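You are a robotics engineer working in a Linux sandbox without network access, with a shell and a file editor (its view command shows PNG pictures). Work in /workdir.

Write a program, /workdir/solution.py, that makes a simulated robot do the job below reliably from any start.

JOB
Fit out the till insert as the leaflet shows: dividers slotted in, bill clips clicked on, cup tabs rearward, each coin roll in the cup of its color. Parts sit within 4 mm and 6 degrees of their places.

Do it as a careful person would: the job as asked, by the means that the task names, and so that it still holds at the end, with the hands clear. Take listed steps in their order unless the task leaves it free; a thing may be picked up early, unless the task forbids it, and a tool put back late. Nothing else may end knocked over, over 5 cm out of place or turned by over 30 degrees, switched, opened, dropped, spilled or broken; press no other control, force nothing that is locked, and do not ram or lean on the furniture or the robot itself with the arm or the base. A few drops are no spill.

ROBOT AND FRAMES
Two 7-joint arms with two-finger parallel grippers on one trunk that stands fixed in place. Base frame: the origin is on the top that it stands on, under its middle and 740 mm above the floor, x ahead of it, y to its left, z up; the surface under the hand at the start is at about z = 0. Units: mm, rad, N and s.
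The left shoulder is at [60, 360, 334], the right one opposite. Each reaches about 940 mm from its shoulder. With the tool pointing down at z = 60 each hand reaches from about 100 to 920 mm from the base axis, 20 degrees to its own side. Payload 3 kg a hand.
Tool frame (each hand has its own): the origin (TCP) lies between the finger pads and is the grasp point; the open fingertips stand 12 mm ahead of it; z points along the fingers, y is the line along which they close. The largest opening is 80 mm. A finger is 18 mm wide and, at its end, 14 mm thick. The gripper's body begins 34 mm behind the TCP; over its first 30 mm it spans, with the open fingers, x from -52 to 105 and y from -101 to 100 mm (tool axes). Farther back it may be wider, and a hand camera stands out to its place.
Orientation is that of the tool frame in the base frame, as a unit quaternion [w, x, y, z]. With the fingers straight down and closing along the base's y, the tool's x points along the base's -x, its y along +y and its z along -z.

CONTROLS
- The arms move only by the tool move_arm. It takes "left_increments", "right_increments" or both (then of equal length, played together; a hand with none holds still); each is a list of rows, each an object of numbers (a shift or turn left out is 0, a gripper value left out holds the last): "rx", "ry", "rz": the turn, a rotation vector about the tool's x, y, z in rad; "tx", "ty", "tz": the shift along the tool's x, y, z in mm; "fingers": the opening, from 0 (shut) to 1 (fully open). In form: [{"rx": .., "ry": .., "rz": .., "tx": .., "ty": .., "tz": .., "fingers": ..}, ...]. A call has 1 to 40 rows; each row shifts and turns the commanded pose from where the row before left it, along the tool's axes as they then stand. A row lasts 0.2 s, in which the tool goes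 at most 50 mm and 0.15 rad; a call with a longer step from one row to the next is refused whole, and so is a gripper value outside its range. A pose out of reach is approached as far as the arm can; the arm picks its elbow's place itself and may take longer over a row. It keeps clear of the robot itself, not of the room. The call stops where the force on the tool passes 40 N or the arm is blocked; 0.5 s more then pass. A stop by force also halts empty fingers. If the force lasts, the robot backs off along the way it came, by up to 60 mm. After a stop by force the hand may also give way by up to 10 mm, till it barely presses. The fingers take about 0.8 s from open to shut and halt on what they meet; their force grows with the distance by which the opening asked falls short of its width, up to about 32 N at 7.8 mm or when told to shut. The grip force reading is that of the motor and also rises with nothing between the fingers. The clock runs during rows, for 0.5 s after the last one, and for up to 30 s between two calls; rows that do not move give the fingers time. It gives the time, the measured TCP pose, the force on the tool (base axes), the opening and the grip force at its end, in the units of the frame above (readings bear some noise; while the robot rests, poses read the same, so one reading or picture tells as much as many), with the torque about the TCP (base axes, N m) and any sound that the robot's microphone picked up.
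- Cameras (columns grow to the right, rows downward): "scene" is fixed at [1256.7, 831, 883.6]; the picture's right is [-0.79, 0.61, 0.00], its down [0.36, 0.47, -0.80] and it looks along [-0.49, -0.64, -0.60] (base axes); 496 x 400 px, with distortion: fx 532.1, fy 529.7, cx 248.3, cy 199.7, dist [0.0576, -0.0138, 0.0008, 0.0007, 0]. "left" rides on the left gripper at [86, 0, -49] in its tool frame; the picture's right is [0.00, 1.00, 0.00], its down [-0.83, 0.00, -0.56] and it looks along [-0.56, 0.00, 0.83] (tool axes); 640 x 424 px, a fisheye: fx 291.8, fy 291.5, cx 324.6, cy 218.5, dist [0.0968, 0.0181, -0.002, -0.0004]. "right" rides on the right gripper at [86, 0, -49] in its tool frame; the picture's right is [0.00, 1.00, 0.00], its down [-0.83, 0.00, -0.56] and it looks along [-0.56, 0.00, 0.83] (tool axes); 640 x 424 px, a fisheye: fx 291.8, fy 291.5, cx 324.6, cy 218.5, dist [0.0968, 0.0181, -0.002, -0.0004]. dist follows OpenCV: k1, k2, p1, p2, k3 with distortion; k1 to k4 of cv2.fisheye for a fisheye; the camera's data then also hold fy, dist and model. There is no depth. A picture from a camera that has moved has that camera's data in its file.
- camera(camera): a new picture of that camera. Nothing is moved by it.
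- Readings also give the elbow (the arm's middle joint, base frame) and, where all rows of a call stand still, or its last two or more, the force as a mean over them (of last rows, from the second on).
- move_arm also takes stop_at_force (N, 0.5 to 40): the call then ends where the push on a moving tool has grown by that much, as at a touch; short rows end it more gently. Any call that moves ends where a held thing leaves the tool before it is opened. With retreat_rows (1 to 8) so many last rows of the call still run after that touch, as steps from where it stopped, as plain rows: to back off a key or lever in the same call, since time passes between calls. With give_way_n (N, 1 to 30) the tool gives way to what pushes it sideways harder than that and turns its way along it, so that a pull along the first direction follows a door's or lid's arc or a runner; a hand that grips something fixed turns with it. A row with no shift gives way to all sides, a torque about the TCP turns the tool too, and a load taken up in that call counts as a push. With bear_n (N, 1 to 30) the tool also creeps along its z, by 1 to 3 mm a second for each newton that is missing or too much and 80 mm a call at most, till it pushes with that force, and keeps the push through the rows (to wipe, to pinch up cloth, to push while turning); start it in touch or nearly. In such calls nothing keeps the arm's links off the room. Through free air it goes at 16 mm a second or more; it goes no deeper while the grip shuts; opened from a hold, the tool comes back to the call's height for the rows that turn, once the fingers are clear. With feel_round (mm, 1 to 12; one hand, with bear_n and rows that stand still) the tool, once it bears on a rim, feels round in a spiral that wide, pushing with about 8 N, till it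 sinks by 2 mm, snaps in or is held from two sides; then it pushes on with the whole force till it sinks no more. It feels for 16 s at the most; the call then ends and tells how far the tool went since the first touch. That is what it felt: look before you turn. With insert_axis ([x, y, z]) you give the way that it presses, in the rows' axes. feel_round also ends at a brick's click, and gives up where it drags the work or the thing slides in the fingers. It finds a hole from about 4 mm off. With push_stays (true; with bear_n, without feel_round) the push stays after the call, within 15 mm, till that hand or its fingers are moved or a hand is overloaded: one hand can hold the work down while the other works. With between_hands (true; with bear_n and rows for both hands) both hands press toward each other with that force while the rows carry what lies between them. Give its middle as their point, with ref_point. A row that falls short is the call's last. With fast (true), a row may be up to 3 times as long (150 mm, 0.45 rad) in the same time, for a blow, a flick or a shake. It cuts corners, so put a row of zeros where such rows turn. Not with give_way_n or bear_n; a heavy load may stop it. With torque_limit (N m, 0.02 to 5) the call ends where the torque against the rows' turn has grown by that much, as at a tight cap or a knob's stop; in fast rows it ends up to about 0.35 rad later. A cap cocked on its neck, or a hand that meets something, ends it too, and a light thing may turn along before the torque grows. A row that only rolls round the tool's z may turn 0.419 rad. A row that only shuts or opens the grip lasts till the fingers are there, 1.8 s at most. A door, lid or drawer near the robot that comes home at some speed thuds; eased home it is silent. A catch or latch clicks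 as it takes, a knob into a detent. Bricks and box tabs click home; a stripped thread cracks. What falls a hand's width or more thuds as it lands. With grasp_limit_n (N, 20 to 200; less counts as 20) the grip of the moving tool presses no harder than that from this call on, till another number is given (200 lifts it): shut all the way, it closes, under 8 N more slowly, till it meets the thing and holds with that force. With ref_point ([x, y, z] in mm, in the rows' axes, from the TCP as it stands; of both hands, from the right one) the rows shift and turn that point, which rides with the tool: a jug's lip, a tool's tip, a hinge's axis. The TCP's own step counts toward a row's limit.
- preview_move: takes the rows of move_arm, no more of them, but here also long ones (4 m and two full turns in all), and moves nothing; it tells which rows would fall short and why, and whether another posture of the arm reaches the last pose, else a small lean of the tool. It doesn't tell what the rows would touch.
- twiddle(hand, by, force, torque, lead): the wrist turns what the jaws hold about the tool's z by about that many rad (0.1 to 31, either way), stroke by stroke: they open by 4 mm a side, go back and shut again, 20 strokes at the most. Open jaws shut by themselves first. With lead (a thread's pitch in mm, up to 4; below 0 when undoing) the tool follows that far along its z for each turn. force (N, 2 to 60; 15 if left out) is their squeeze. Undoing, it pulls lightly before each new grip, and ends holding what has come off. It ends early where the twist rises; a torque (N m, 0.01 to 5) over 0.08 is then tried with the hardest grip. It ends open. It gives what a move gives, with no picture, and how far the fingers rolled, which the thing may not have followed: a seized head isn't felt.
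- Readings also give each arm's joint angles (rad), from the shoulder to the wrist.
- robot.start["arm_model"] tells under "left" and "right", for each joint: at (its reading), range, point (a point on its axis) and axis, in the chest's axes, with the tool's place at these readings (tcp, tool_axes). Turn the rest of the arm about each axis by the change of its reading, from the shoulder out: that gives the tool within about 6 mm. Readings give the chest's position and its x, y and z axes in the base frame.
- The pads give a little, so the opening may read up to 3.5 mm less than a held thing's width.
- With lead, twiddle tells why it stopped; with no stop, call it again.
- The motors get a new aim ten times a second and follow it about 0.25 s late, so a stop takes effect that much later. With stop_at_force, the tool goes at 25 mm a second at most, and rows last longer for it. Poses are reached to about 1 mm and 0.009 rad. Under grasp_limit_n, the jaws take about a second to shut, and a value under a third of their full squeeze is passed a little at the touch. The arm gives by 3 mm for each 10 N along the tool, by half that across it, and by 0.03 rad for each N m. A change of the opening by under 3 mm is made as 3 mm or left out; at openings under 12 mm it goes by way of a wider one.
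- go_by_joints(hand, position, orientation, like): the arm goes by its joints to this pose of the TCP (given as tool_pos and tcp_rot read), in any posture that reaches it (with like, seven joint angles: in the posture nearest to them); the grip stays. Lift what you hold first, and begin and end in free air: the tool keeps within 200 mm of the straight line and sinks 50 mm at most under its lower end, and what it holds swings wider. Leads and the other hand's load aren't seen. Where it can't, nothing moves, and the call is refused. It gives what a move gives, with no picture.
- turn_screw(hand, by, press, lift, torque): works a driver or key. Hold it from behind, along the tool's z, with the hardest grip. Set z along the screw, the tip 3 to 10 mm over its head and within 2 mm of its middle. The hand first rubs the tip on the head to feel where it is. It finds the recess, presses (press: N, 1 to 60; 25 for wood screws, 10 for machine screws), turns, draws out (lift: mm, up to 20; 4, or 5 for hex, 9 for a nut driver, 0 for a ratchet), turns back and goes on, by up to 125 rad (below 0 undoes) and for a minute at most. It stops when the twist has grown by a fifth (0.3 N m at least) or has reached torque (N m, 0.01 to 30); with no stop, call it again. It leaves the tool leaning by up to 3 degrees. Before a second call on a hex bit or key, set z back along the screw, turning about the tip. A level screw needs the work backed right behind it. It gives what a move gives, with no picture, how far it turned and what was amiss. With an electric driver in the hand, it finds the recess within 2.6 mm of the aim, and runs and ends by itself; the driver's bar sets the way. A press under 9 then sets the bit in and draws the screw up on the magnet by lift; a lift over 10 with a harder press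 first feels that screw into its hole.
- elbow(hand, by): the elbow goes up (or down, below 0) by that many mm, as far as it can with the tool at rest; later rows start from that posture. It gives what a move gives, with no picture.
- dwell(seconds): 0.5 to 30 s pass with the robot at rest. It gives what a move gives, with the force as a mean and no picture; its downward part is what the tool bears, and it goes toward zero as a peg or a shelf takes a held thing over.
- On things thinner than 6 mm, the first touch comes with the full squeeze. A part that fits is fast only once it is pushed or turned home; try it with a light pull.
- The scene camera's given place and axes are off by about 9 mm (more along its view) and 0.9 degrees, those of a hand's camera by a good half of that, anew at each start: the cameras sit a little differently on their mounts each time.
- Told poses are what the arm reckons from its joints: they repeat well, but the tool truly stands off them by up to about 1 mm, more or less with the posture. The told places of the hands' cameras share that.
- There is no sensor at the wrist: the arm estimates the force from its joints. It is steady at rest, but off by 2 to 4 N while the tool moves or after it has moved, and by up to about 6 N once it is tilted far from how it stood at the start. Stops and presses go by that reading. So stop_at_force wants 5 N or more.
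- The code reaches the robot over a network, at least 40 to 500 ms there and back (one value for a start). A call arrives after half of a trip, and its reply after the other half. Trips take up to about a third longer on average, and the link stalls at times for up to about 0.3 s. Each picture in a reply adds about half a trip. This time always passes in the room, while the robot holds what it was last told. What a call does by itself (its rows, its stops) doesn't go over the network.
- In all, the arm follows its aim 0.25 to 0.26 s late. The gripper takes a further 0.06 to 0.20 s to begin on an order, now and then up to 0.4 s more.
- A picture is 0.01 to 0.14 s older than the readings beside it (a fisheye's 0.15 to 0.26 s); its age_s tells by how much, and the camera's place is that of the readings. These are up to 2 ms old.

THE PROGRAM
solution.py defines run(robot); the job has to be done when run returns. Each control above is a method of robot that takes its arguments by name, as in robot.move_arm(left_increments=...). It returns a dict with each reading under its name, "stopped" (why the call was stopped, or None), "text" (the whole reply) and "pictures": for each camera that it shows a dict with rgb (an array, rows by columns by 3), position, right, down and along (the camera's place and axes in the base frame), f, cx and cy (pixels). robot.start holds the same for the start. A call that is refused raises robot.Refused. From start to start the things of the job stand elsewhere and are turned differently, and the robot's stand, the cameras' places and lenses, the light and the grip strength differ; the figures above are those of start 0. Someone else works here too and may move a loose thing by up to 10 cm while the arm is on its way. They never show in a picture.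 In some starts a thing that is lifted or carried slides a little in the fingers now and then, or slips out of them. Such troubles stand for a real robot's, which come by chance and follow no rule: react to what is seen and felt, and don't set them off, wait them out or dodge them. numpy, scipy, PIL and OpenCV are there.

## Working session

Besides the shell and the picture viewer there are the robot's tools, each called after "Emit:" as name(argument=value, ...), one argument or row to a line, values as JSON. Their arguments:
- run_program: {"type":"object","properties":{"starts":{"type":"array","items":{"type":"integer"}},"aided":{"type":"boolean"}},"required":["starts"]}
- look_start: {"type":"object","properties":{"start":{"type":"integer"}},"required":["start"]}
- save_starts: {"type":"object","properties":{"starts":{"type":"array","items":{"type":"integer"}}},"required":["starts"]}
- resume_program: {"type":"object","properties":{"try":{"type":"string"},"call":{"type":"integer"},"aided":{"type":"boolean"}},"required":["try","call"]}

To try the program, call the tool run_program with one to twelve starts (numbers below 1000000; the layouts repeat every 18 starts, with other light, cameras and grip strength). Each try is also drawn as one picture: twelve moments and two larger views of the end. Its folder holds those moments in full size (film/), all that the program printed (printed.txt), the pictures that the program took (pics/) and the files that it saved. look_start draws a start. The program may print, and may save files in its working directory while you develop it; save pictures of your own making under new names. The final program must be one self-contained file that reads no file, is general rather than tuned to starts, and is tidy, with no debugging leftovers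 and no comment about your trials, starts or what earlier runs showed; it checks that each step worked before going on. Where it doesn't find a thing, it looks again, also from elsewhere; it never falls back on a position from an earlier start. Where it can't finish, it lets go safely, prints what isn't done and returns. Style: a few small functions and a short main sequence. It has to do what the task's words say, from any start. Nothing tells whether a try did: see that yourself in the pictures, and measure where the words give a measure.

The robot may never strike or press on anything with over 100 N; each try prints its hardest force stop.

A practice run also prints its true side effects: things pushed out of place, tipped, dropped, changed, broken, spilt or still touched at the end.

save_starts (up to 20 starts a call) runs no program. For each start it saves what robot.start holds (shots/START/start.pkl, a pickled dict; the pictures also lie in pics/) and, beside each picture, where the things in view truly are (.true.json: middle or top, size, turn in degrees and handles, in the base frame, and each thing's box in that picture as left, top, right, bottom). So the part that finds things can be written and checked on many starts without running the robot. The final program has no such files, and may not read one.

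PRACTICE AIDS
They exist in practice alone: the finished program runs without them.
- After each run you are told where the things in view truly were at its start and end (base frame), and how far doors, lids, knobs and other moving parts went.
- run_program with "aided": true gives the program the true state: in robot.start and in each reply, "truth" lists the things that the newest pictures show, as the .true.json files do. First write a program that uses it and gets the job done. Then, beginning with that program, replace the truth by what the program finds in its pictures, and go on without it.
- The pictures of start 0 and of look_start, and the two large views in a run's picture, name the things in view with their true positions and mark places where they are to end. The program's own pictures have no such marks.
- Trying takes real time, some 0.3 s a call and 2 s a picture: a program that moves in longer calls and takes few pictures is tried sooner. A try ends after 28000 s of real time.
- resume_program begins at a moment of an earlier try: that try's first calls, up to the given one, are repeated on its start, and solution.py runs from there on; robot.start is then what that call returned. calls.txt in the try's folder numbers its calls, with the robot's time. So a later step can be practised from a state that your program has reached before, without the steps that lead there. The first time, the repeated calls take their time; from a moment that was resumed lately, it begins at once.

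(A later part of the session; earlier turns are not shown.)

View /workdir/runs/033_start1010/film.png

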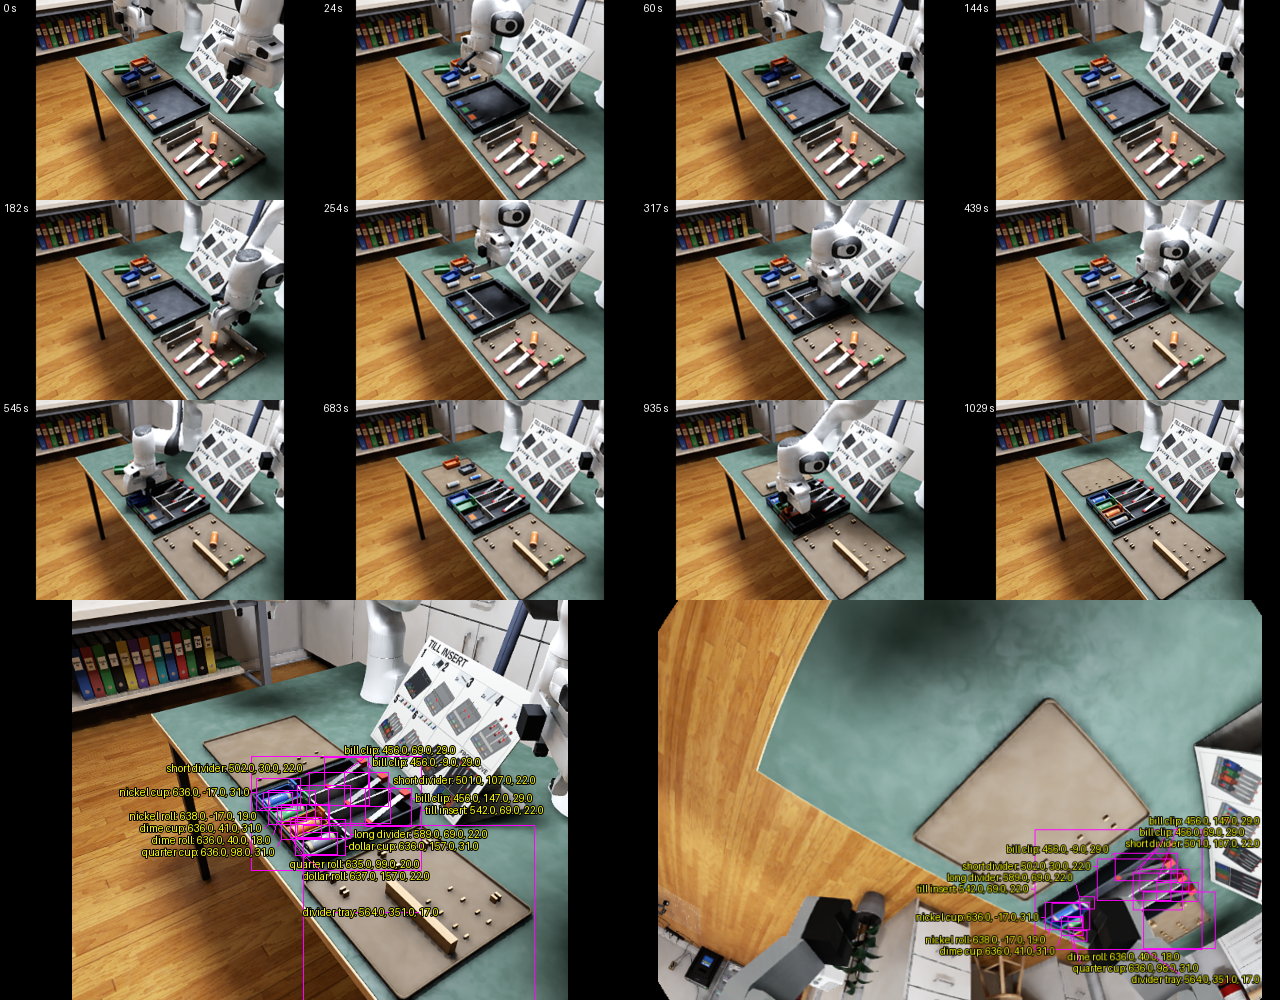

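```bash
cd /workdir; ls; wc -l src/*; cat src/b_shapes.py src/c_view.py
```

```text
__pycache__
ba.py
base.py
bev.py
build.sh
cam.py
data.py
dbg.py
dbg_old.py
det2.txt
dev.py
e1.py
e2.py
e3.py
e4.py
ed.py
err.py
err2.py
exp.sh
final_v1.py
fitlib.py
fixL4.npy
fixL4b.npy
fixR4.npy
fv.py
kv.py
kv2.py
lg.sh
m_ins.py
m_ins2.py
m_parts.py
mont.py
mounts.pkl
p1.py
p2.py
p3.py
p4.py
pfit.py
pics
runs
shots
show.py
solution.py
src
src_bak_inline_logs
st.py
start0
sumdet.py
t_abs.py
t_cal.py
t_col.py
t_det.py
t_ins.py
t_m.py
t_plan.py
t_prof.py
t_v.py
v
x1.py
x2.py
x3.py
z1.py
z2.py
zoom.py
   80 src/a_geom.py
  207 src/b_shapes.py
  190 src/c_view.py
  122 src/d_find.py
  131 src/e_arm.py
  147 src/f_cell.py
  200 src/g_pick.py
  189 src/h_seat.py
 1266 total
# ---------------------------------------------------------------- shapes

TRAY_FLOOR = 4.0


def box(x0, x1, y0, y1, z0, z1, frame=np.eye(4)):
    """A solid block, as the pose of its middle and its half sizes."""
    low, high = np.array([x0, y0, z0], float), np.array([x1, y1, z1], float)
    return frame @ pose(*(low + high) / 2), abs(high - low) / 2


def box_lines(block, bottom=True):
    """The block's edges, with or without those round its bottom."""
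    T, half = block
    corners = [np.array(c) for c in itertools.product((-1, 1), repeat=3)]
    return [place(T, [a * half, b * half]) for a, b in itertools.combinations(corners, 2)
            if (a != b).sum() == 1 and (bottom or a[2] + b[2] >= 0)]


def rectangle(x0, x1, y0, y1, z):
    ring = [(x0, y0, z), (x1, y0, z), (x1, y1, z), (x0, y1, z)]
    return [np.array([ring[i - 1], ring[i]], float) for i in range(4)]


def dots(lines, spacing):
    """Points along the lines, and the direction of the line at each."""
    points, ways = [], []
    for a, b in lines:
        count = max(1, round((norm(b - a) - 2) / spacing))
        points += [a + (b - a) * (i + 0.75) / (count + 0.5) for i in range(count)]
        ways += [unit(b - a)] * count
    return np.array(points), np.array(ways)


def hidden(points, eye, blocks):
    """Which points have one of the blocks between them and the eye."""
    covered = np.zeros(len(points), bool)
    for T, half in blocks:
        start, way = T[:3, :3].T @ (points - T[:3, 3]).T, T[:3, :3].T @ (eye - points).T + 1e-9
        a, b = (0.2 - half[:, None] - start) / way, (half[:, None] - 0.2 - start) / way
        enter, leave = np.minimum(a, b).max(0), np.maximum(a, b).min(0)
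        covered |= (leave > np.maximum(enter, 0)) & (enter < 1)
    return covered


def gap(points, blocks):
    """The least distance from any of the points to any of the blocks; below 0 inside one."""
    least = np.inf
    for T, half in blocks:
        out = abs((points - T[:3, 3]) @ T[:3, :3]) - half
        least = min(least, (norm(np.maximum(out, 0), axis=1) + np.minimum(out.max(1), 0)).min())
    return least


def lattice(xs, ys, zs):
    return np.stack(np.meshgrid(xs, ys, zs, indexing="ij"), -1).reshape(-1, 3).astype(float)


def corners_of(blocks):
    return np.concatenate([place(T, lattice(*np.outer(half, (-1, 1)))) for T, half in blocks])


class Shape:
    """A part made of blocks: the lines that show on it, points of known colour, and the poses it may rest in."""
    cue = "light"

    def __init__(self, blocks, lines, spacing, paint, rests):
        self.blocks, self.paint, self.rests, self.corners = blocks, paint, rests, corners_of(blocks)
        self.points, self.ways = dots(lines, spacing)
        self.size = norm(self.points[:, :2], axis=1).max()

    def outline(self, eye):
        """Points on the lines that are seen from the eye, and the lines' directions."""
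        seen = ~hidden(self.points, eye, self.blocks)
        return self.points[seen], self.ways[seen]


class RollShape:
    """A coin roll along x, with a paper band near each end and a coin showing there.

    Being round, it is outlined by tint, not by shade.
    """
    cue, size = "tint", 33

    def __init__(self, colour):
        self.radius = r = DIAMETERS[colour] / 2
        self.blocks, self.rests = [box(-33, 33, -r, r, -r, r)], [pose(z=TRAY_FLOOR + r)]
        self.corners = corners_of(self.blocks)
        self.paint = [(colour, lattice((-16, -8, 0, 8, 16), (-0.6 * r, 0.6 * r), [0.5 * r]))]
        self.paint += [("tan", lattice((-26, 26), (-0.3 * r, 0, 0.3 * r), [r]))]

    def outline(self, eye):
        r, facing = self.radius + 0.4, np.arctan2(eye[2], eye[1])
        reach = np.arccos(min(r / norm(eye[1:]), 1))
        sides = [np.array([[x, r * np.cos(a), r * np.sin(a)] for x in (-22, 22)])
                 for a in (facing - reach, facing + reach)]
        turn = facing + reach * np.linspace(-0.75, 0.75, 7)
        rings = [np.c_[np.full(7, x), r * np.cos(turn), r * np.sin(turn)] for x in (-29.3, -22.3, 22.3, 29.3)]
        if abs(eye[0]) > 33 + 0.3 * norm(eye[1:]):
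            turn = np.linspace(0, 2 * np.pi, 17)
            rings.append(np.c_[np.full(17, np.sign(eye[0]) * 32.8), 0.665 * r * np.cos(turn), 0.665 * r * np.sin(turn)])
        return dots(sides + [ring[i:i + 2] for ring in rings for i in range(len(ring) - 1)], 2.5)


# Insert: origin on the table under its middle, x toward the cups, the ledge with the studs at -x.
WALL_TOP, FLOOR, INSIDE = 36.0, 5.0, 116.0
LEDGE_X, SLOT_X, CUP_X, STUD_X, FRONT_X = -123.7, 44.2, 95.0, -133.5, 138.5
SLOT_YS, STUD_YS = (-38.67, 38.67), (-77.33, 0.0, 77.33)
CUP_YS = {"blue": -87.0, "green": -29.0, "orange": 29.0, "grey": 87.0}
DIAMETERS = {"blue": 22.0, "green": 19.0, "orange": 25.0, "grey": 27.0}
# Clip: origin in the middle of its head, x toward its foot; the strip slopes down.
STRIP, FOOT = pose(9, 0, 0, pitch=20.1), pose(98.4, 0, -33.8)


def insert_shape():
    walls = [box(-143.6, LEDGE_X, -121, 121, 0, WALL_TOP), box(FRONT_X, 143.6, -121, 121, 0, WALL_TOP)]
    walls += [box(-143.6, 143.6, s * INSIDE, s * 121, 0, WALL_TOP) for s in (-1, 1)]
    studs = [box(STUD_X - 2.85, STUD_X + 2.85, y - 2.85, y + 2.85, WALL_TOP, 42.7) for y in STUD_YS]
    lines = rectangle(-143.6, 143.6, -121, 121, WALL_TOP) + 2 * sum((box_lines(stud, False) for stud in studs), [])
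    for z in (FLOOR, WALL_TOP):
        lines += rectangle(LEDGE_X, FRONT_X, -INSIDE, INSIDE, z)
    for y in CUP_YS.values():
        lines += rectangle(CUP_X - 12.1, CUP_X + 12.1, y - 16.1, y + 16.1, FLOOR + 0.7)
    for s, t in itertools.product((-1, 1), repeat=2):
        lines += rectangle(SLOT_X + t * 3, SLOT_X + t * 6, s * INSIDE, s * (INSIDE - 5.8), 36.6)
        lines += rectangle(LEDGE_X, LEDGE_X + 5.8, s * SLOT_YS[1] + t * 3, s * SLOT_YS[1] + t * 6, 36.6)
    patch = lattice((-6, 0, 6), (-9, 0, 9), [FLOOR])
    return Shape(walls + studs, lines, 6, [(c, patch + (CUP_X, y, 0)) for c, y in CUP_YS.items()], [pose()])


def divider_shape(length, rib_places=()):
    """Along x, origin under its middle; the ribs are on its +y face."""
    plate = box(-length / 2, length / 2, -2, 2, 0, 36)
    ribs = [box(x + s * 2.5, x + s * 5.6, 2, 7, 0, 33) for x in rib_places for s in (-1, 1)]
    ends = [line for line in box_lines(plate, False) if line[0, 0] == line[1, 0]]
    lines = box_lines(plate, False) + 2 * ends + sum((box_lines(rib, False) for rib in ribs), [])
    top, end = lattice(np.linspace(-0.48, 0.48, 24) * length, [0], [36]), lattice((5, 8, 11, 14), [0], [0])
    paint = [("bright", top), ("bright", top[:4]), ("bright", top[-4:])]
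    paint += [("dim", s * end + (s * length / 2, 0, 36)) for s in (-1, 1)]
    return Shape([plate] + ribs, lines, 4, paint, [pose(z=TRAY_FLOOR)])


def clip_shape():
    head, foot = box(-8.8, 8.8, -9.9, 9.9, -7.8, 7.8), box(-5.9, 5.9, -8.7, 8.7, -3.9, 3.9, FOOT)
    strip = box(0, 88.8, -7, 7, -1.5, 1.5, STRIP)
    along = [line for line in box_lines(strip) if norm(line[1] - line[0]) > 50]
    paint = [("red", lattice((-5, 4), (-6, 6), (-4, 4))), ("red", place(FOOT, lattice([1], (-5, -2, 2, 5), [0])))]
    rests = [pose(z=43), pose(z=13, pitch=-19), pose(z=14, roll=90), pose(z=14, roll=-90)]
    return Shape([head, foot, strip], 2 * box_lines(head) + box_lines(foot) + along, 3.5, paint, rests)


def cup_shape(colour):
    """Origin under its middle, tab at -x."""
    floor, tab = box(-38, 38, -24, 24, 0, 4), box(-42, -37, -14.6, 14.6, 30, 54)
    walls = [box(-42, 42, s * 25, s * 28, 8, 30) for s in (-1, 1)]
    walls += [box(s * 39, s * 42, -28, 28, 8, 30) for s in (-1, 1)]
    lines = rectangle(-42, 42, -28, 28, 30) + rectangle(-39, 39, -25, 25, 30) + 2 * box_lines(tab, False)
    lines += [np.array([[-39, y, 15.2], [39, y, 15.2]]) for y in (-25, 25)]
    paint = [(colour, lattice(range(-30, 31, 15), (-21, -14, 14, 21), [26]))]
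    return Shape(walls + [floor, tab], lines, 4, paint, [pose(z=TRAY_FLOOR)])


def tray_shape():
    """The dividers' tray, with its rim, the rail for the clips and the pegs for dividers and rolls."""
    rail = box(21.5, 37.5, -35, 119.5, 4, 35)
    pegs = [box(-114 + s * 2.5, -114 + s * 7.5, y - 6, y + 6, 4, 19) for s in (-1, 1) for y in (-85, 85)]
    pegs += [box(x - 6, x + 6, y + s * 2.5, y + s * 7.5, 4, 19)
             for s in (-1, 1) for x in (-19, 101) for y in (-112, -72)]
    pegs += [box(x - 5, x + 5, y - 2, y + 2, 4, 12) for x in (-66, -12) for y in (25, 55, 88, 112.4)]
    rim = [box(s * 145, s * 149, -138, 138, 0, 10) for s in (-1, 1)]
    rim += [box(-149, 149, s * 134, s * 138, 0, 10) for s in (-1, 1)]
    lines = rectangle(-149, 149, -138, 138, 10) + sum((box_lines(block, False) for block in [rail, rail] + pegs), [])
    paint = [("brown", lattice(range(-135, 136, 45), range(-120, 121, 40), [TRAY_FLOOR]))]
    return Shape([rail] + pegs + rim, lines, 6, paint, [pose()])


SHAPES = {"insert": insert_shape(), "short divider": divider_shape(165),
          "long divider": divider_shape(231, SLOT_YS), "clip": clip_shape(), "tray": tray_shape()}
SHAPES.update({f"{colour} cup": cup_shape(colour) for colour in CUP_YS})
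SHAPES.update({f"{colour} roll": RollShape(colour) for colour in CUP_YS})


class Part:
    """A thing, where it is believed to be, and how well the pictures bore that out."""

    def __init__(self, name, at, score=0.0):
        self.name, self.at, self.score = name, at, score
        self.kind, self.shape = name.split()[-1], SHAPES[name]
        if self.kind == "roll":
            self.at = pose(*at[:3, 3], *pointing(at[:3, 0]))

    def blocks(self):
        return [(self.at @ T, half) for T, half in self.shape.blocks]


def blocks_of(parts):
    return [block for part in parts for block in part.blocks()]


def hand_blocks(tool, opening):
    """The fingers and the gripper's body, as they stand in the way of a view."""
    half = opening / 2
    tips = [box(-10, 10, s * (half - 0.5), s * (half + 15), -9, 13, tool) for s in (-1, 1)]
    roots = [box(-12, 12, s * (half + 6), s * (half + 28), -40, -8, tool) for s in (-1, 1)]
    return tips + roots + [box(-25, 25, -102, 102, -100, -34, tool)]


# ---------------------------------------------------------------- pictures and fitting

# Colours as (log red/green, log blue/green).
VIVID = {"blue": (-0.5, 0.6), "green": (-0.78, -0.44), "orange": (0.6, -0.52), "red": (0.85, 0.0)}
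PALE = {"grey": (-0.06, 0.1), "tan": (0.1, -0.22), "brown": (0.1, -0.1)}


def likeness(rgb, colour):
    """How much each pixel has that colour, from 0 to 1."""
    logs = np.log(cv2.GaussianBlur(np.float32(rgb), (0, 0), 0.6) + 8)
    tint, light = logs[..., ::2] - logs[..., 1:2], logs.min(2)
    if colour in ("bright", "dim"):
        bright = np.clip((light - cv2.GaussianBlur(light, (0, 0), 6) - 0.08) / 0.25, 0, 1)
        return bright if colour == "bright" else 1 - bright
    if colour in PALE:
        return np.exp(-(norm(tint - np.float32(PALE[colour]), axis=-1) / 0.2) ** 2)
    u, w = VIVID[colour]
    along, aside = (tint @ np.float32(way) / (u * u + w * w) for way in ((u, w), (-w, u)))
    return np.clip((along - 0.3) / 0.3, 0, 1) * np.exp(-(aside / (0.4 * np.maximum(along, 0.1))) ** 2)


def shading(rgb, cue):
    """The picture in which edges are sought: its light, or its tint alone."""
    if cue == "light":
        return np.sqrt(np.float32(rgb) + 10)
    logs = np.log(cv2.GaussianBlur(np.float32(rgb), (0, 0), 0.8) + 12)
    return 14 * (logs - logs.mean(2, keepdims=True))


def edge_field(image):
    """Per pixel: the edge's strength split by direction (two layers), and its whole strength plus the grain's."""
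    image = cv2.GaussianBlur(image, (0, 0), 0.7)
    gx, gy = (cv2.Sobel(image, -1, *d, scale=1 / 8) for d in ((1, 0), (0, 1)))
    xx, yy, xy = (gx * gx).sum(2), (gy * gy).sum(2), (gx * gy).sum(2)
    return np.dstack([xx - yy, 2 * xy, xx + yy + 0.03 + 3 * np.percentile(xx + yy, 40)])


def lookup(image, pixels):
    pixels = pixels.astype(np.float32)
    return cv2.remap(image, pixels[..., 0], pixels[..., 1], cv2.INTER_LINEAR)


class View:
    """One fisheye picture of a hand camera. `mount` is that camera's shared mounting correction."""

    def __init__(self, picture, tool, opening, mount):
        axes = np.array([picture["right"], picture["down"], picture["along"]], float).T
        self.told = pose(*picture["position"])
        self.told[:3, :3] = Rotation.from_matrix(axes).as_matrix()
        self.focal = np.array([picture["f"], picture["fy"]])
        self.centre = np.array([picture["cx"], picture["cy"]])
        self.lens = np.r_[picture["dist"][::-1], 1]
        self.mount, self.screens = mount, hand_blocks(tool, opening)
        self.rgb = rgb = picture["rgb"]
        self.edges = functools.cache(lambda cue: edge_field(shading(rgb, cue)))
        self.likeness = functools.cache(lambda colour: likeness(rgb, colour))

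    @property
    def frame(self):
        return self.told @ self.mount

    @property
    def eye(self):
        return self.frame[:3, 3]

    def pixels(self, points):
        q = place(inv(self.frame), points)
        off = np.hypot(q[..., 0], q[..., 1]) + 1e-9
        angle = np.minimum(np.arctan2(off, q[..., 2]), 1.5)
        return q[..., :2] * (angle * np.polyval(self.lens, angle ** 2) / off)[..., None] * self.focal + self.centre

    def rays(self, pixels):
        flat = (np.asarray(pixels, float) - self.centre) / self.focal
        angle = off = norm(flat, axis=-1, keepdims=True) + 1e-9
        for _ in range(10):
            angle = off / np.polyval(self.lens, angle ** 2)
        return np.concatenate([flat * np.sin(angle) / off, np.cos(angle)], -1) @ self.frame[:3, :3].T

    def shows(self, points, blocks=()):
        pixels, size = self.pixels(points), np.array(self.rgb.shape[1::-1])
        inside = ((pixels > 4) & (pixels < size - 5)).all(1) & (norm(pixels - self.centre, axis=1) < 340)
        return inside & ~hidden(points, self.eye, self.screens + list(blocks))


class Trace:
    """The lines of a shape in one view, with the picture's edge strength sampled across each of them."""

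    def __init__(self, view, shape, at, reach, blocks=()):
        points, ways = shape.outline(place(inv(at), view.eye))
        points, ways = place(at, points), ways @ at[:3, :3].T
        seen = view.shows(points, blocks)
        self.view, self.points, self.count = view, points[seen], seen.sum()
        self.pixels = view.pixels(self.points)
        self.across = unit(view.pixels(self.points + ways[seen] / 2) - self.pixels)[:, ::-1] * [1, -1]
        self.offsets = np.arange(-reach - 1, reach + 1.01, 0.5)
        if self.count:
            along = self.across[:, None, ::-1] * [-1, 1]
            line = self.pixels[:, None] + self.across[:, None] * self.offsets[:, None]
            field = sum(lookup(view.edges(shape.cue), line + k * along) for k in (-1.2, 0, 1.2)) / 3
            nx, ny = self.across.T[:, :, None]
            self.power = field[..., 0] * (nx * nx - ny * ny) + field[..., 1] * 2 * nx * ny
            self.clear = np.maximum(self.power, 0) / (field[..., 2] + 1e-9)

    def slopes(self, frame):
        """Pixels across each line per mm and per degree of a nudge of the points in that frame."""
        moves = [frame @ nudge(0.1 * step) @ inv(frame) for step in np.eye(6)]
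        shifts = [self.view.pixels(place(move, self.points)) - self.pixels for move in moves]
        return np.array([(shift * self.across).sum(1) for shift in shifts]).T / 0.1

    def peaks(self):
        """How clear an edge runs through each sampled place."""
        top = cv2.dilate(self.power, np.ones((1, 5), np.uint8))
        return self.clear * (self.power >= top)

    def nearest(self, reach):
        """The offset of the likeliest edge at each point, and its clearness."""
        merit = (self.peaks() * np.exp(-0.8 * (self.offsets / reach) ** 2))[:, 1:-1]
        row, best = np.arange(self.count), merit.argmax(1) + 1
        a, b, c = (np.sqrt(np.maximum(self.power[row, best + k], 0)) for k in (-1, 0, 1))
        between = np.clip(0.25 * (a - c) / np.minimum(a - 2 * b + c, -1e-6), -0.5, 0.5)
        return self.offsets[best] + between, self.peaks()[row, best]


def traces(views, shape, at, reach, blocks=()):
    return [t for t in (Trace(view, shape, at, reach, blocks) for view in views) if t.count > 3]


def solve(slopes, offsets, clearness, reach, so_far, spread):
    """Robust least squares for a step that moves the lines onto the edges, held back by `spread`."""
    step, hold = np.zeros(len(spread)), 1 / (np.asarray(spread, float) + 1e-4) ** 2
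    for scale in (reach, reach / 2, reach / 3, reach / 4):
        weight = 0.3 * clearness / (1 + ((offsets - slopes @ step) / max(scale, 0.5)) ** 2) ** 2
        step = np.linalg.solve(slopes.T * weight @ slopes + np.diag(hold),
                               slopes.T * weight @ offsets - hold * so_far)
    return step


def best_guess(found, frame, spread):
    """Of many trial nudges within the spread, the one that lays most lines on edges."""
    trials = np.random.default_rng(0).uniform(-1.5, 1.5, (3000, 6)) * spread
    trials *= np.linspace(0, 1, len(trials))[:, None] ** 0.25
    merit = np.zeros(len(trials))
    for trace in found:
        peaks = cv2.GaussianBlur(trace.peaks(), (0, 0), 2.5, sigmaY=0.01)
        columns = np.float32(2 * trace.slopes(frame)) @ np.float32(trials.T) - np.float32(2 * trace.offsets[0])
        rows = np.float32(np.arange(trace.count))[:, None] + 0 * columns
        merit += cv2.remap(np.float32(peaks), columns, rows, cv2.INTER_NEAREST, borderMode=cv2.BORDER_REPLICATE).sum(0)
    return trials[merit.argmax()]


def agreement(views, shape, at, blocks=()):
    """How well the pictures bear the shape out at this pose, from 0 to 1."""
    found = traces(views, shape, at, 2, blocks)
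    hits = [(t.peaks() * np.exp(-0.5 * (t.offsets / 1.2) ** 2)).max(1) for t in found]
    return float(np.concatenate(hits + [np.zeros(5)]).mean())


def fit(views, shape, at, spread, axes=None, blocks=(), search=True):
    """Fit a pose to the pictures. `spread` is how far it may be off along and about `axes` (mm, degrees)."""
    frame = pose(*at[:3, 3]) if axes is None else axes
    spread, total = np.asarray(spread, float), np.zeros(6)

    def moved():
        return frame @ nudge(total) @ inv(frame) @ at

    for share in (1, 0.35) if search else ():
        total += best_guess(traces(views, shape, moved(), 30 * share, blocks), frame @ nudge(total), spread * share)
    for reach in (4, 3, 2, 2):
        found = traces(views, shape, moved(), reach, blocks)
        if found:
            offsets, clearness = np.concatenate([t.nearest(reach) for t in found], 1)
            slopes = np.concatenate([t.slopes(frame @ nudge(total)) for t in found])
            total += solve(slopes, offsets, clearness, reach, total, spread)
    return moved(), agreement(views, shape, moved(), blocks)


def calibrate(views, insert):
    """Find a hand camera's mounting error, and the insert's pose with it, from several views of the insert."""
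    mount, spread = views[0].mount, [20, 20, 0.3, 0, 0, 5, 8, 8, 8, 1, 1, 1]
    at, so_far = insert.at, np.zeros(12)
    for reach in (16, 16, 12, 12, 8, 8, 5, 4, 3, 2, 2, 2):
        found = traces(views, insert.shape, at, reach)
        offsets, clearness = np.concatenate([t.nearest(reach) for t in found], 1)
        slopes = np.concatenate([np.c_[t.slopes(at), -t.slopes(t.view.frame)] for t in found])
        step = solve(slopes, offsets, clearness, reach, so_far, spread)
        at, mount[:] = at @ nudge(step[:6]), mount @ nudge(step[6:])
        so_far += step
    return at
```

```bash
cd /workdir; cat src/a_geom.py src/d_find.py src/f_cell.py
```

```text
"""Fit out the till insert: long divider, short dividers, bill clips, coin cups, coin rolls.

Parts are found by matching their known shapes to the hand cameras' pictures. Each one is picked,
measured in the hand against the insert, seated by touch, and then looked at in its place. After a
mishap the hands are freed, everything is looked for anew and the step is tried again.

Poses are 4x4 matrices in the base frame; lengths are in mm and angles in degrees.
"""
import collections
import contextlib
import functools
import itertools

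import cv2
import numpy as np
from scipy import fft
from scipy.spatial.transform import Rotation

inv, norm = np.linalg.inv, np.linalg.norm


class Trouble(Exception):
    """A step did not work."""


# ---------------------------------------------------------------- poses

def pose(x=0.0, y=0.0, z=0.0, yaw=0.0, pitch=0.0, roll=0.0):
    T = np.eye(4)
    T[:3, :3] = Rotation.from_euler("ZYX", [yaw, pitch, roll], degrees=True).as_matrix()
    T[:3, 3] = x, y, z
    return T


def nudge(step):
    """The pose made of a shift (mm) and a rotation vector (degrees)."""
    T = pose(*step[:3])
    T[:3, :3] = Rotation.from_rotvec(step[3:], degrees=True).as_matrix()
    return T


def step_between(A, B):
    """The nudge, in A's axes, that leads from A to B."""
    D = inv(A) @ B
    return np.r_[D[:3, 3], Rotation.from_matrix(D[:3, :3]).as_rotvec(degrees=True)]


def apart(A, B):
    """Distance and angle between two poses."""
    step = step_between(A, B)
    return norm(step[:3]), norm(step[3:])


def near(A, B, distance, angle):
    return bool(np.all(np.less(apart(A, B), (distance, angle))))


def place(T, points):
    """Points given in T's axes, in the outer ones."""
    return np.asarray(points, float) @ T[:3, :3].T + T[:3, 3]


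def raised(T, height):
    return pose(z=height) @ T


def pointing(way):
    """The yaw and pitch that turn x this way."""
    return np.degrees([np.arctan2(way[1], way[0]), -np.arctan2(way[2], norm(way[:2]))])


def levelled(T):
    """The pose set flat on the table."""
    return pose(*T[:2, 3], 0, pointing(T[:3, 0])[0])


def unit(v):
    return v / (norm(v, axis=-1, keepdims=True) + 1e-12)


# ---------------------------------------------------------------- finding parts

GRID, REACH = 1.5, 330  # the step and the half width of the area that a search covers


def paint_match(views, shape, at, blocks=()):
    """How well the worst of the shape's colours shows at this pose."""
    worst = 1.0
    for colour, points in shape.paint:
        points = place(at, points)
        seen = [lookup(v.likeness(colour), v.pixels(points)[None])[0, v.shows(points, blocks)] for v in views]
        worst = min(worst, np.concatenate(seen + [[0.5]]).mean())
    return worst


def examine(views, name, at, spread, blocks=()):
    """The part fitted near this pose, scored by its lines and its colours."""
    at, lines = fit(views, SHAPES[name], at, spread, blocks=blocks)
    return Part(name, at, lines * min(1.0, 0.2 + 1.3 * paint_match(views, SHAPES[name], at, blocks)))


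def from_above(views, centre, height, cue, colour):
    """The views laid out on a level plane, x down the rows: edges by direction (two layers), and the colour."""
    steps = np.arange(-REACH, REACH, GRID)
    points = lattice(steps + centre[0], steps + centre[1], [height])
    total, count = 0, 0.3
    for view in views:
        pixels = view.pixels(points).reshape(len(steps), -1, 2)
        seen = view.shows(points).reshape(len(steps), -1, 1)
        edges = edge_field(lookup(shading(view.rgb, cue), pixels))
        layers = np.dstack([edges[..., :2] / edges[..., 2:], lookup(view.likeness(colour), pixels)])
        total, count = total + seen * layers, count + seen
    return cv2.GaussianBlur(np.float32(total / count), (0, 0), 0.8).transpose(2, 0, 1)


def scan(views, shape, rest, centre):
    """The likeliest poses of a shape that rests so, tried at every place and turn near the centre."""
    points, ways = shape.outline(place(inv(rest), (0, 0, 1e4)))
    points, ways = place(rest, points), ways @ rest[:3, :3].T
    colour, spots = shape.paint[0][0], place(rest, shape.paint[0][1])
    level = np.percentile(points[:, 2], 65)
    flat = (abs(points[:, 2] - level) < 12) & (abs(ways[:, 2]) < 0.7)
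    points, ways = points[flat], np.arctan2(ways[flat, 1], ways[flat, 0])
    layers = from_above(views, centre, level, shape.cue, colour)
    spectra, peaks = fft.rfft2(layers), []
    for yaw in np.arange(-180, 180, 200 / shape.size):
        double, stencils = 2 * (ways + np.radians(yaw)), np.zeros(layers.shape, np.float32)
        for stencil, where, weight in zip(stencils, (points, points, spots), (np.cos(double), -np.sin(double), 0.4)):
            cells = np.rint(-place(pose(yaw=yaw), where)[:, :2] / GRID).astype(int)
            np.add.at(stencil, tuple(cells.T), weight / len(where))
        merit = fft.irfft2((fft.rfft2(stencils) * spectra).sum(0))
        for _ in range(4):
            i, j = np.unravel_index(merit.argmax(), merit.shape)
            peaks.append((merit[i, j], pose(*(np.array([i, j]) * GRID - REACH + centre[:2]), 0, yaw) @ rest))
            merit[max(i - 12, 0):i + 12, max(j - 12, 0):j + 12] = -1
    best = []
    for _, at in sorted(peaks, key=lambda peak: -peak[0])[:80]:
        if not any(near(at, other, 15, 25) for other in best):
            best.append(at)
    return best[:12]


def red_spots(views, centre):
    """The places near the centre that look red in all views."""
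    steps = np.arange(-REACH, REACH, 3.0)
    points = lattice(steps + centre[0], steps + centre[1], np.arange(5, 62, 4))
    total, count = 0, 0
    for view in views:
        red, rows = cv2.GaussianBlur(view.likeness("red"), (0, 0), 3.5), np.split(points, len(steps))
        seen = np.concatenate([view.shows(row) for row in rows])
        found = lookup(red, np.array([view.pixels(row) for row in rows])).ravel()
        total, count = total + seen * np.log(found + 0.1), count + seen
    redness, spots = np.exp(total / np.maximum(count, 1)) * (count > 1), []
    while redness.max() > 0.25 and len(spots) < 10:
        spots.append(points[redness.argmax()])
        redness[norm((points - spots[-1]) * (1, 1, 0.6), axis=1) < 17] = 0
    return spots


def clip_guesses(spots):
    """Poses of clips that join two red spots a clip's length apart."""
    span = FOOT[:3, 3]
    return [pose(*(head + foot) / 2, *pointing(foot - head), roll) @ inv(pose(*span / 2, *pointing(span)))
            for head, foot in itertools.permutations(spots, 2) if abs(norm(foot - head) - norm(span)) < 12
            for roll in (0, 90, 180, 270)]


def best_of(parts):
    return max(parts, key=lambda part: part.score)


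def overlap(part, others):
    """Whether the part would be where one of the others is. Things on the tray don't clash with it."""
    others = [other for other in others if (other.name == "tray") == (part.name == "tray")]
    return gap(np.array([T[:3, 3] for T, _ in part.blocks()]), blocks_of(others)) < 3


def search(views, name, centre, known=()):
    """The places near the centre where the views show such a part, the best first."""
    shape = SHAPES[name]
    guesses = [at for rest in shape.rests for at in scan(views, shape, rest, centre)]
    spread = [3, 3, 3] + [200 / shape.size] * 3
    if name == "clip":
        guesses, spread = guesses + clip_guesses(red_spots(views, centre)), [3, 3, 4, 5, 5, 5]
    parts = [examine(views, name, at, spread) for at in guesses]
    if name in ("insert", "tray"):
        turns = [pose(yaw=yaw) for yaw in (0, 90, 180, 270)]
        shifts = [pose(*shift) for shift in lattice((-9, 0, 9), (-9, 0, 9), [0])]
        for moves in (turns, shifts):
            best = levelled(best_of(parts).at)
            guesses = [fit(views, shape, best @ move, [9, 9, 5, 0, 0, 2.5])[0] for move in moves]
            parts += [examine(views, name, at, spread) for at in guesses]
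    for part in parts:
        upside_down, in_the_air = part.at[2, 2] < -0.5, place(part.at, part.shape.corners)[:, 2].min() > 15
        part.score *= 0.8 ** sum((upside_down, in_the_air))
    found = []
    for part in sorted(parts, key=lambda part: -part.score):
        if not overlap(part, found + list(known)):
            found.append(part)
    return found


# ---------------------------------------------------------------- the workplace

# A part and its place in the insert's frame.
Step = collections.namedtuple("Step", "name seat")
STEPS = [Step("long divider", pose(SLOT_X, 0, FLOOR, 90))]
STEPS += [Step("short divider", pose((LEDGE_X + SLOT_X - 2) / 2, y, FLOOR)) for y in SLOT_YS]
STEPS += [Step("clip", pose(STUD_X + 0.3, y, WALL_TOP + 8)) for y in STUD_YS]
STEPS += [Step(f"{colour} cup", pose(CUP_X - 0.6, y, FLOOR)) for colour, y in CUP_YS.items()]
STEPS += [Step(f"{colour} roll", pose(CUP_X - 0.6, y, FLOOR + 4.5 + DIAMETERS[colour] / 2))
          for colour, y in CUP_YS.items()]
STAGES = [{0}, {1, 2}, {3, 4, 5}, {6, 7, 8, 9}, {10, 11, 12, 13}]  # the leaflet's order; free within a stage
LIKELY, SURE = 0.38, 0.5  # scores of a part's match


def names(numbers):
    return ", ".join(STEPS[k].name for k in sorted(numbers))


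class Cell:
    """The two arms, the insert, the numbers of the steps done, the loose things, and grasps that failed."""

    def __init__(self, robot):
        self.left, self.right = Arm(robot, "left"), Arm(robot, "right")
        self.insert, self.done, self.loose, self.failed = None, set(), [], []

    def other(self, arm):
        return self.right if arm is self.left else self.left

    def use(self, arm):
        """Get the other arm out of this one's way."""
        self.other(arm).park()
        return arm

    def arm_for(self, at):
        return self.left if at[1, 3] > self.insert.at[1, 3] else self.right

    def seated(self, but=None, insert=None):
        """The parts that have been seated, in the insert as known or as given."""
        return [Part(STEPS[k].name, (insert or self.insert).at @ STEPS[k].seat) for k in self.done - {but}]

    def around(self, part):
        """The tray and the other loose things that surely are there."""
        return [other for other in self.loose if other is not part and (other.score > SURE or other.name == "tray")]

    def fit_insert(self, views, blocks=()):
        """The insert's pose as these views show it, or None if it is not where it was."""
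        at, score = fit(views, self.insert.shape, self.insert.at, [3, 3, 0.6, 0.15, 0.15, 1],
                        blocks=blocks_of(self.seated()) + list(blocks))
        return at if score > 0.4 else None


def find_insert(cell, arm):
    """Look for the insert from above, with the other hand if this one is full."""
    arm, found = cell.use(cell.other(arm) if arm.hold else arm), []
    for x, aside, yaw in ((510, 0, 0), (510, 60, 30), (480, 100, 60)):
        target = (x, aside * arm.sign, 0)
        views = [arm.look_at(target, 400, yaw, 85)]
        for guess in filter(None, (search(views, "insert", target)[0], cell.insert)):
            found.append(examine(views, "insert", guess.at, [3, 3, 3, 1, 1, 1], blocks_of(cell.seated(insert=guess))))
        best = best_of(found)
        if best.score > 0.45:
            break
    if best.score < 0.25:
        raise Trouble("the insert is not in sight")
    cell.insert = Part("insert", levelled(best.at))


def calibrate_camera(cell, arm):
    """Look at the empty insert from five sides to find how this hand's camera sits on its mount."""
    for _ in range(3):
        middle = place(cell.insert.at, (0, 0, 20))
        views = [cell.use(arm).look_at(middle, *how)
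                 for how in ((270, 0, 85), (250, -50, 62), (250, 70, 60), (250, 170, 62), (270, 170, 85))]
        for guess in itertools.chain([cell.insert], (search([view], "insert", middle)[0] for view in views)):
            at = calibrate(views, Part("insert", levelled(guess.at)))
            scores = [agreement([view], cell.insert.shape, at) for view in views]
            if min(scores) > SURE:
                cell.insert.at = levelled(at)
                return
            arm.mount[:] = np.eye(4)
        find_insert(cell, arm)
    raise Trouble("the pictures of the insert do not agree")


def serves(parts, numbers):
    """Whether a part for one of these steps is surely among the parts."""
    return any(part.name == STEPS[k].name and part.score > SURE for part in parts for k in numbers)


def by_the_leaflet(cell, part):
    """Whether the part would be behind the insert, where the leaflet stands with its drawings of parts."""
    x, y, _ = part.at[:3, 3] - cell.insert.at[:3, 3]
    return x < -200 and abs(y) < 330


def survey(cell, numbers, turn):
    """Look over both trays for the loose parts; if one for these steps is missing, over the insert and farther out."""
    wanted = collections.Counter(["tray"] + [step.name for k, step in enumerate(STEPS) if k not in cell.done])
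    found = []
    for count, (x, y) in enumerate(((30, -290), (30, 290), (0, 0), (-80, -520), (-80, 520))):
        sure = [part for part in found if part.score > SURE]
        missing = wanted - collections.Counter(part.name for part in sure)
        if count >= 2 + any(missing[STEPS[k].name] for k in numbers) and serves(found, numbers):
            break
        centre = cell.insert.at[:3, 3] + (x, y, 0)
        arm = cell.use(cell.left if centre[1] > 0 else cell.right)
        views = [arm.look_at(centre + (20, aside, 0), 340, turn, elevation)
                 for aside, elevation in ((-80, 85), (80, 85), (0, 62))]
        for name in filter(missing.get, SHAPES):
            parts = search(views, name, centre, cell.seated() + [part for part in found if part.score > SURE])
            found += [part for part in parts if part.score > LIKELY and not by_the_leaflet(cell, part)]
    cell.loose = []
    for part in sorted(found, key=lambda part: -part.score):
        if wanted[part.name] and not overlap(part, cell.loose):
            cell.loose.append(part)
            wanted[part.name] -= 1


def offset_at_home(cell, views, k):
    """How far off its place the views show the part of step k; None unless it is in its place."""
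    name, seat = STEPS[k].name, cell.insert.at @ STEPS[k].seat
    kind, blocks = name.split()[-1], blocks_of(cell.seated(but=k) + [cell.insert])
    also = {"divider": [pose(z=15, pitch=-9), pose(z=15, pitch=9)], "roll": [pose(-4), pose(4)]}.get(kind, [])
    found = best_of(examine(views, name, seat @ move, [2.5] * 6, blocks) for move in [pose()] + also)
    off = step_between(seat, found.at)
    error = off * ((0.5, 0.5, 0.5, 0, 0.5, 0.5) if kind == "roll" else 1)
    shown = found.score > (0.47 if kind == "cup" else 0.25)
    return off if shown and norm(error[:3]) < 4 and norm(error[3:]) < 6 else None


def inspect(cell, arm, numbers):
    """Look at the insert, from more sides if need be; gives the offset of each step's part that is in place."""
    placed = {}
    for sides in (((260, 0, 82), (260, 100, 52)), ((230, 60, 80), (260, -30, 58), (260, 160, 60))):
        views = [cell.use(arm).look_at(place(cell.insert.at, (20, 0, 20)), *how) for how in sides]
        at = cell.fit_insert(views)
        if at is None:
            find_insert(cell, arm)
            continue
        cell.insert.at = levelled(at)
        offsets = {k: offset_at_home(cell, views, k) for k in numbers - set(placed)}
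        placed.update({k: off for k, off in offsets.items() if off is not None})
        if set(placed) == numbers:
            break
    return placed
```

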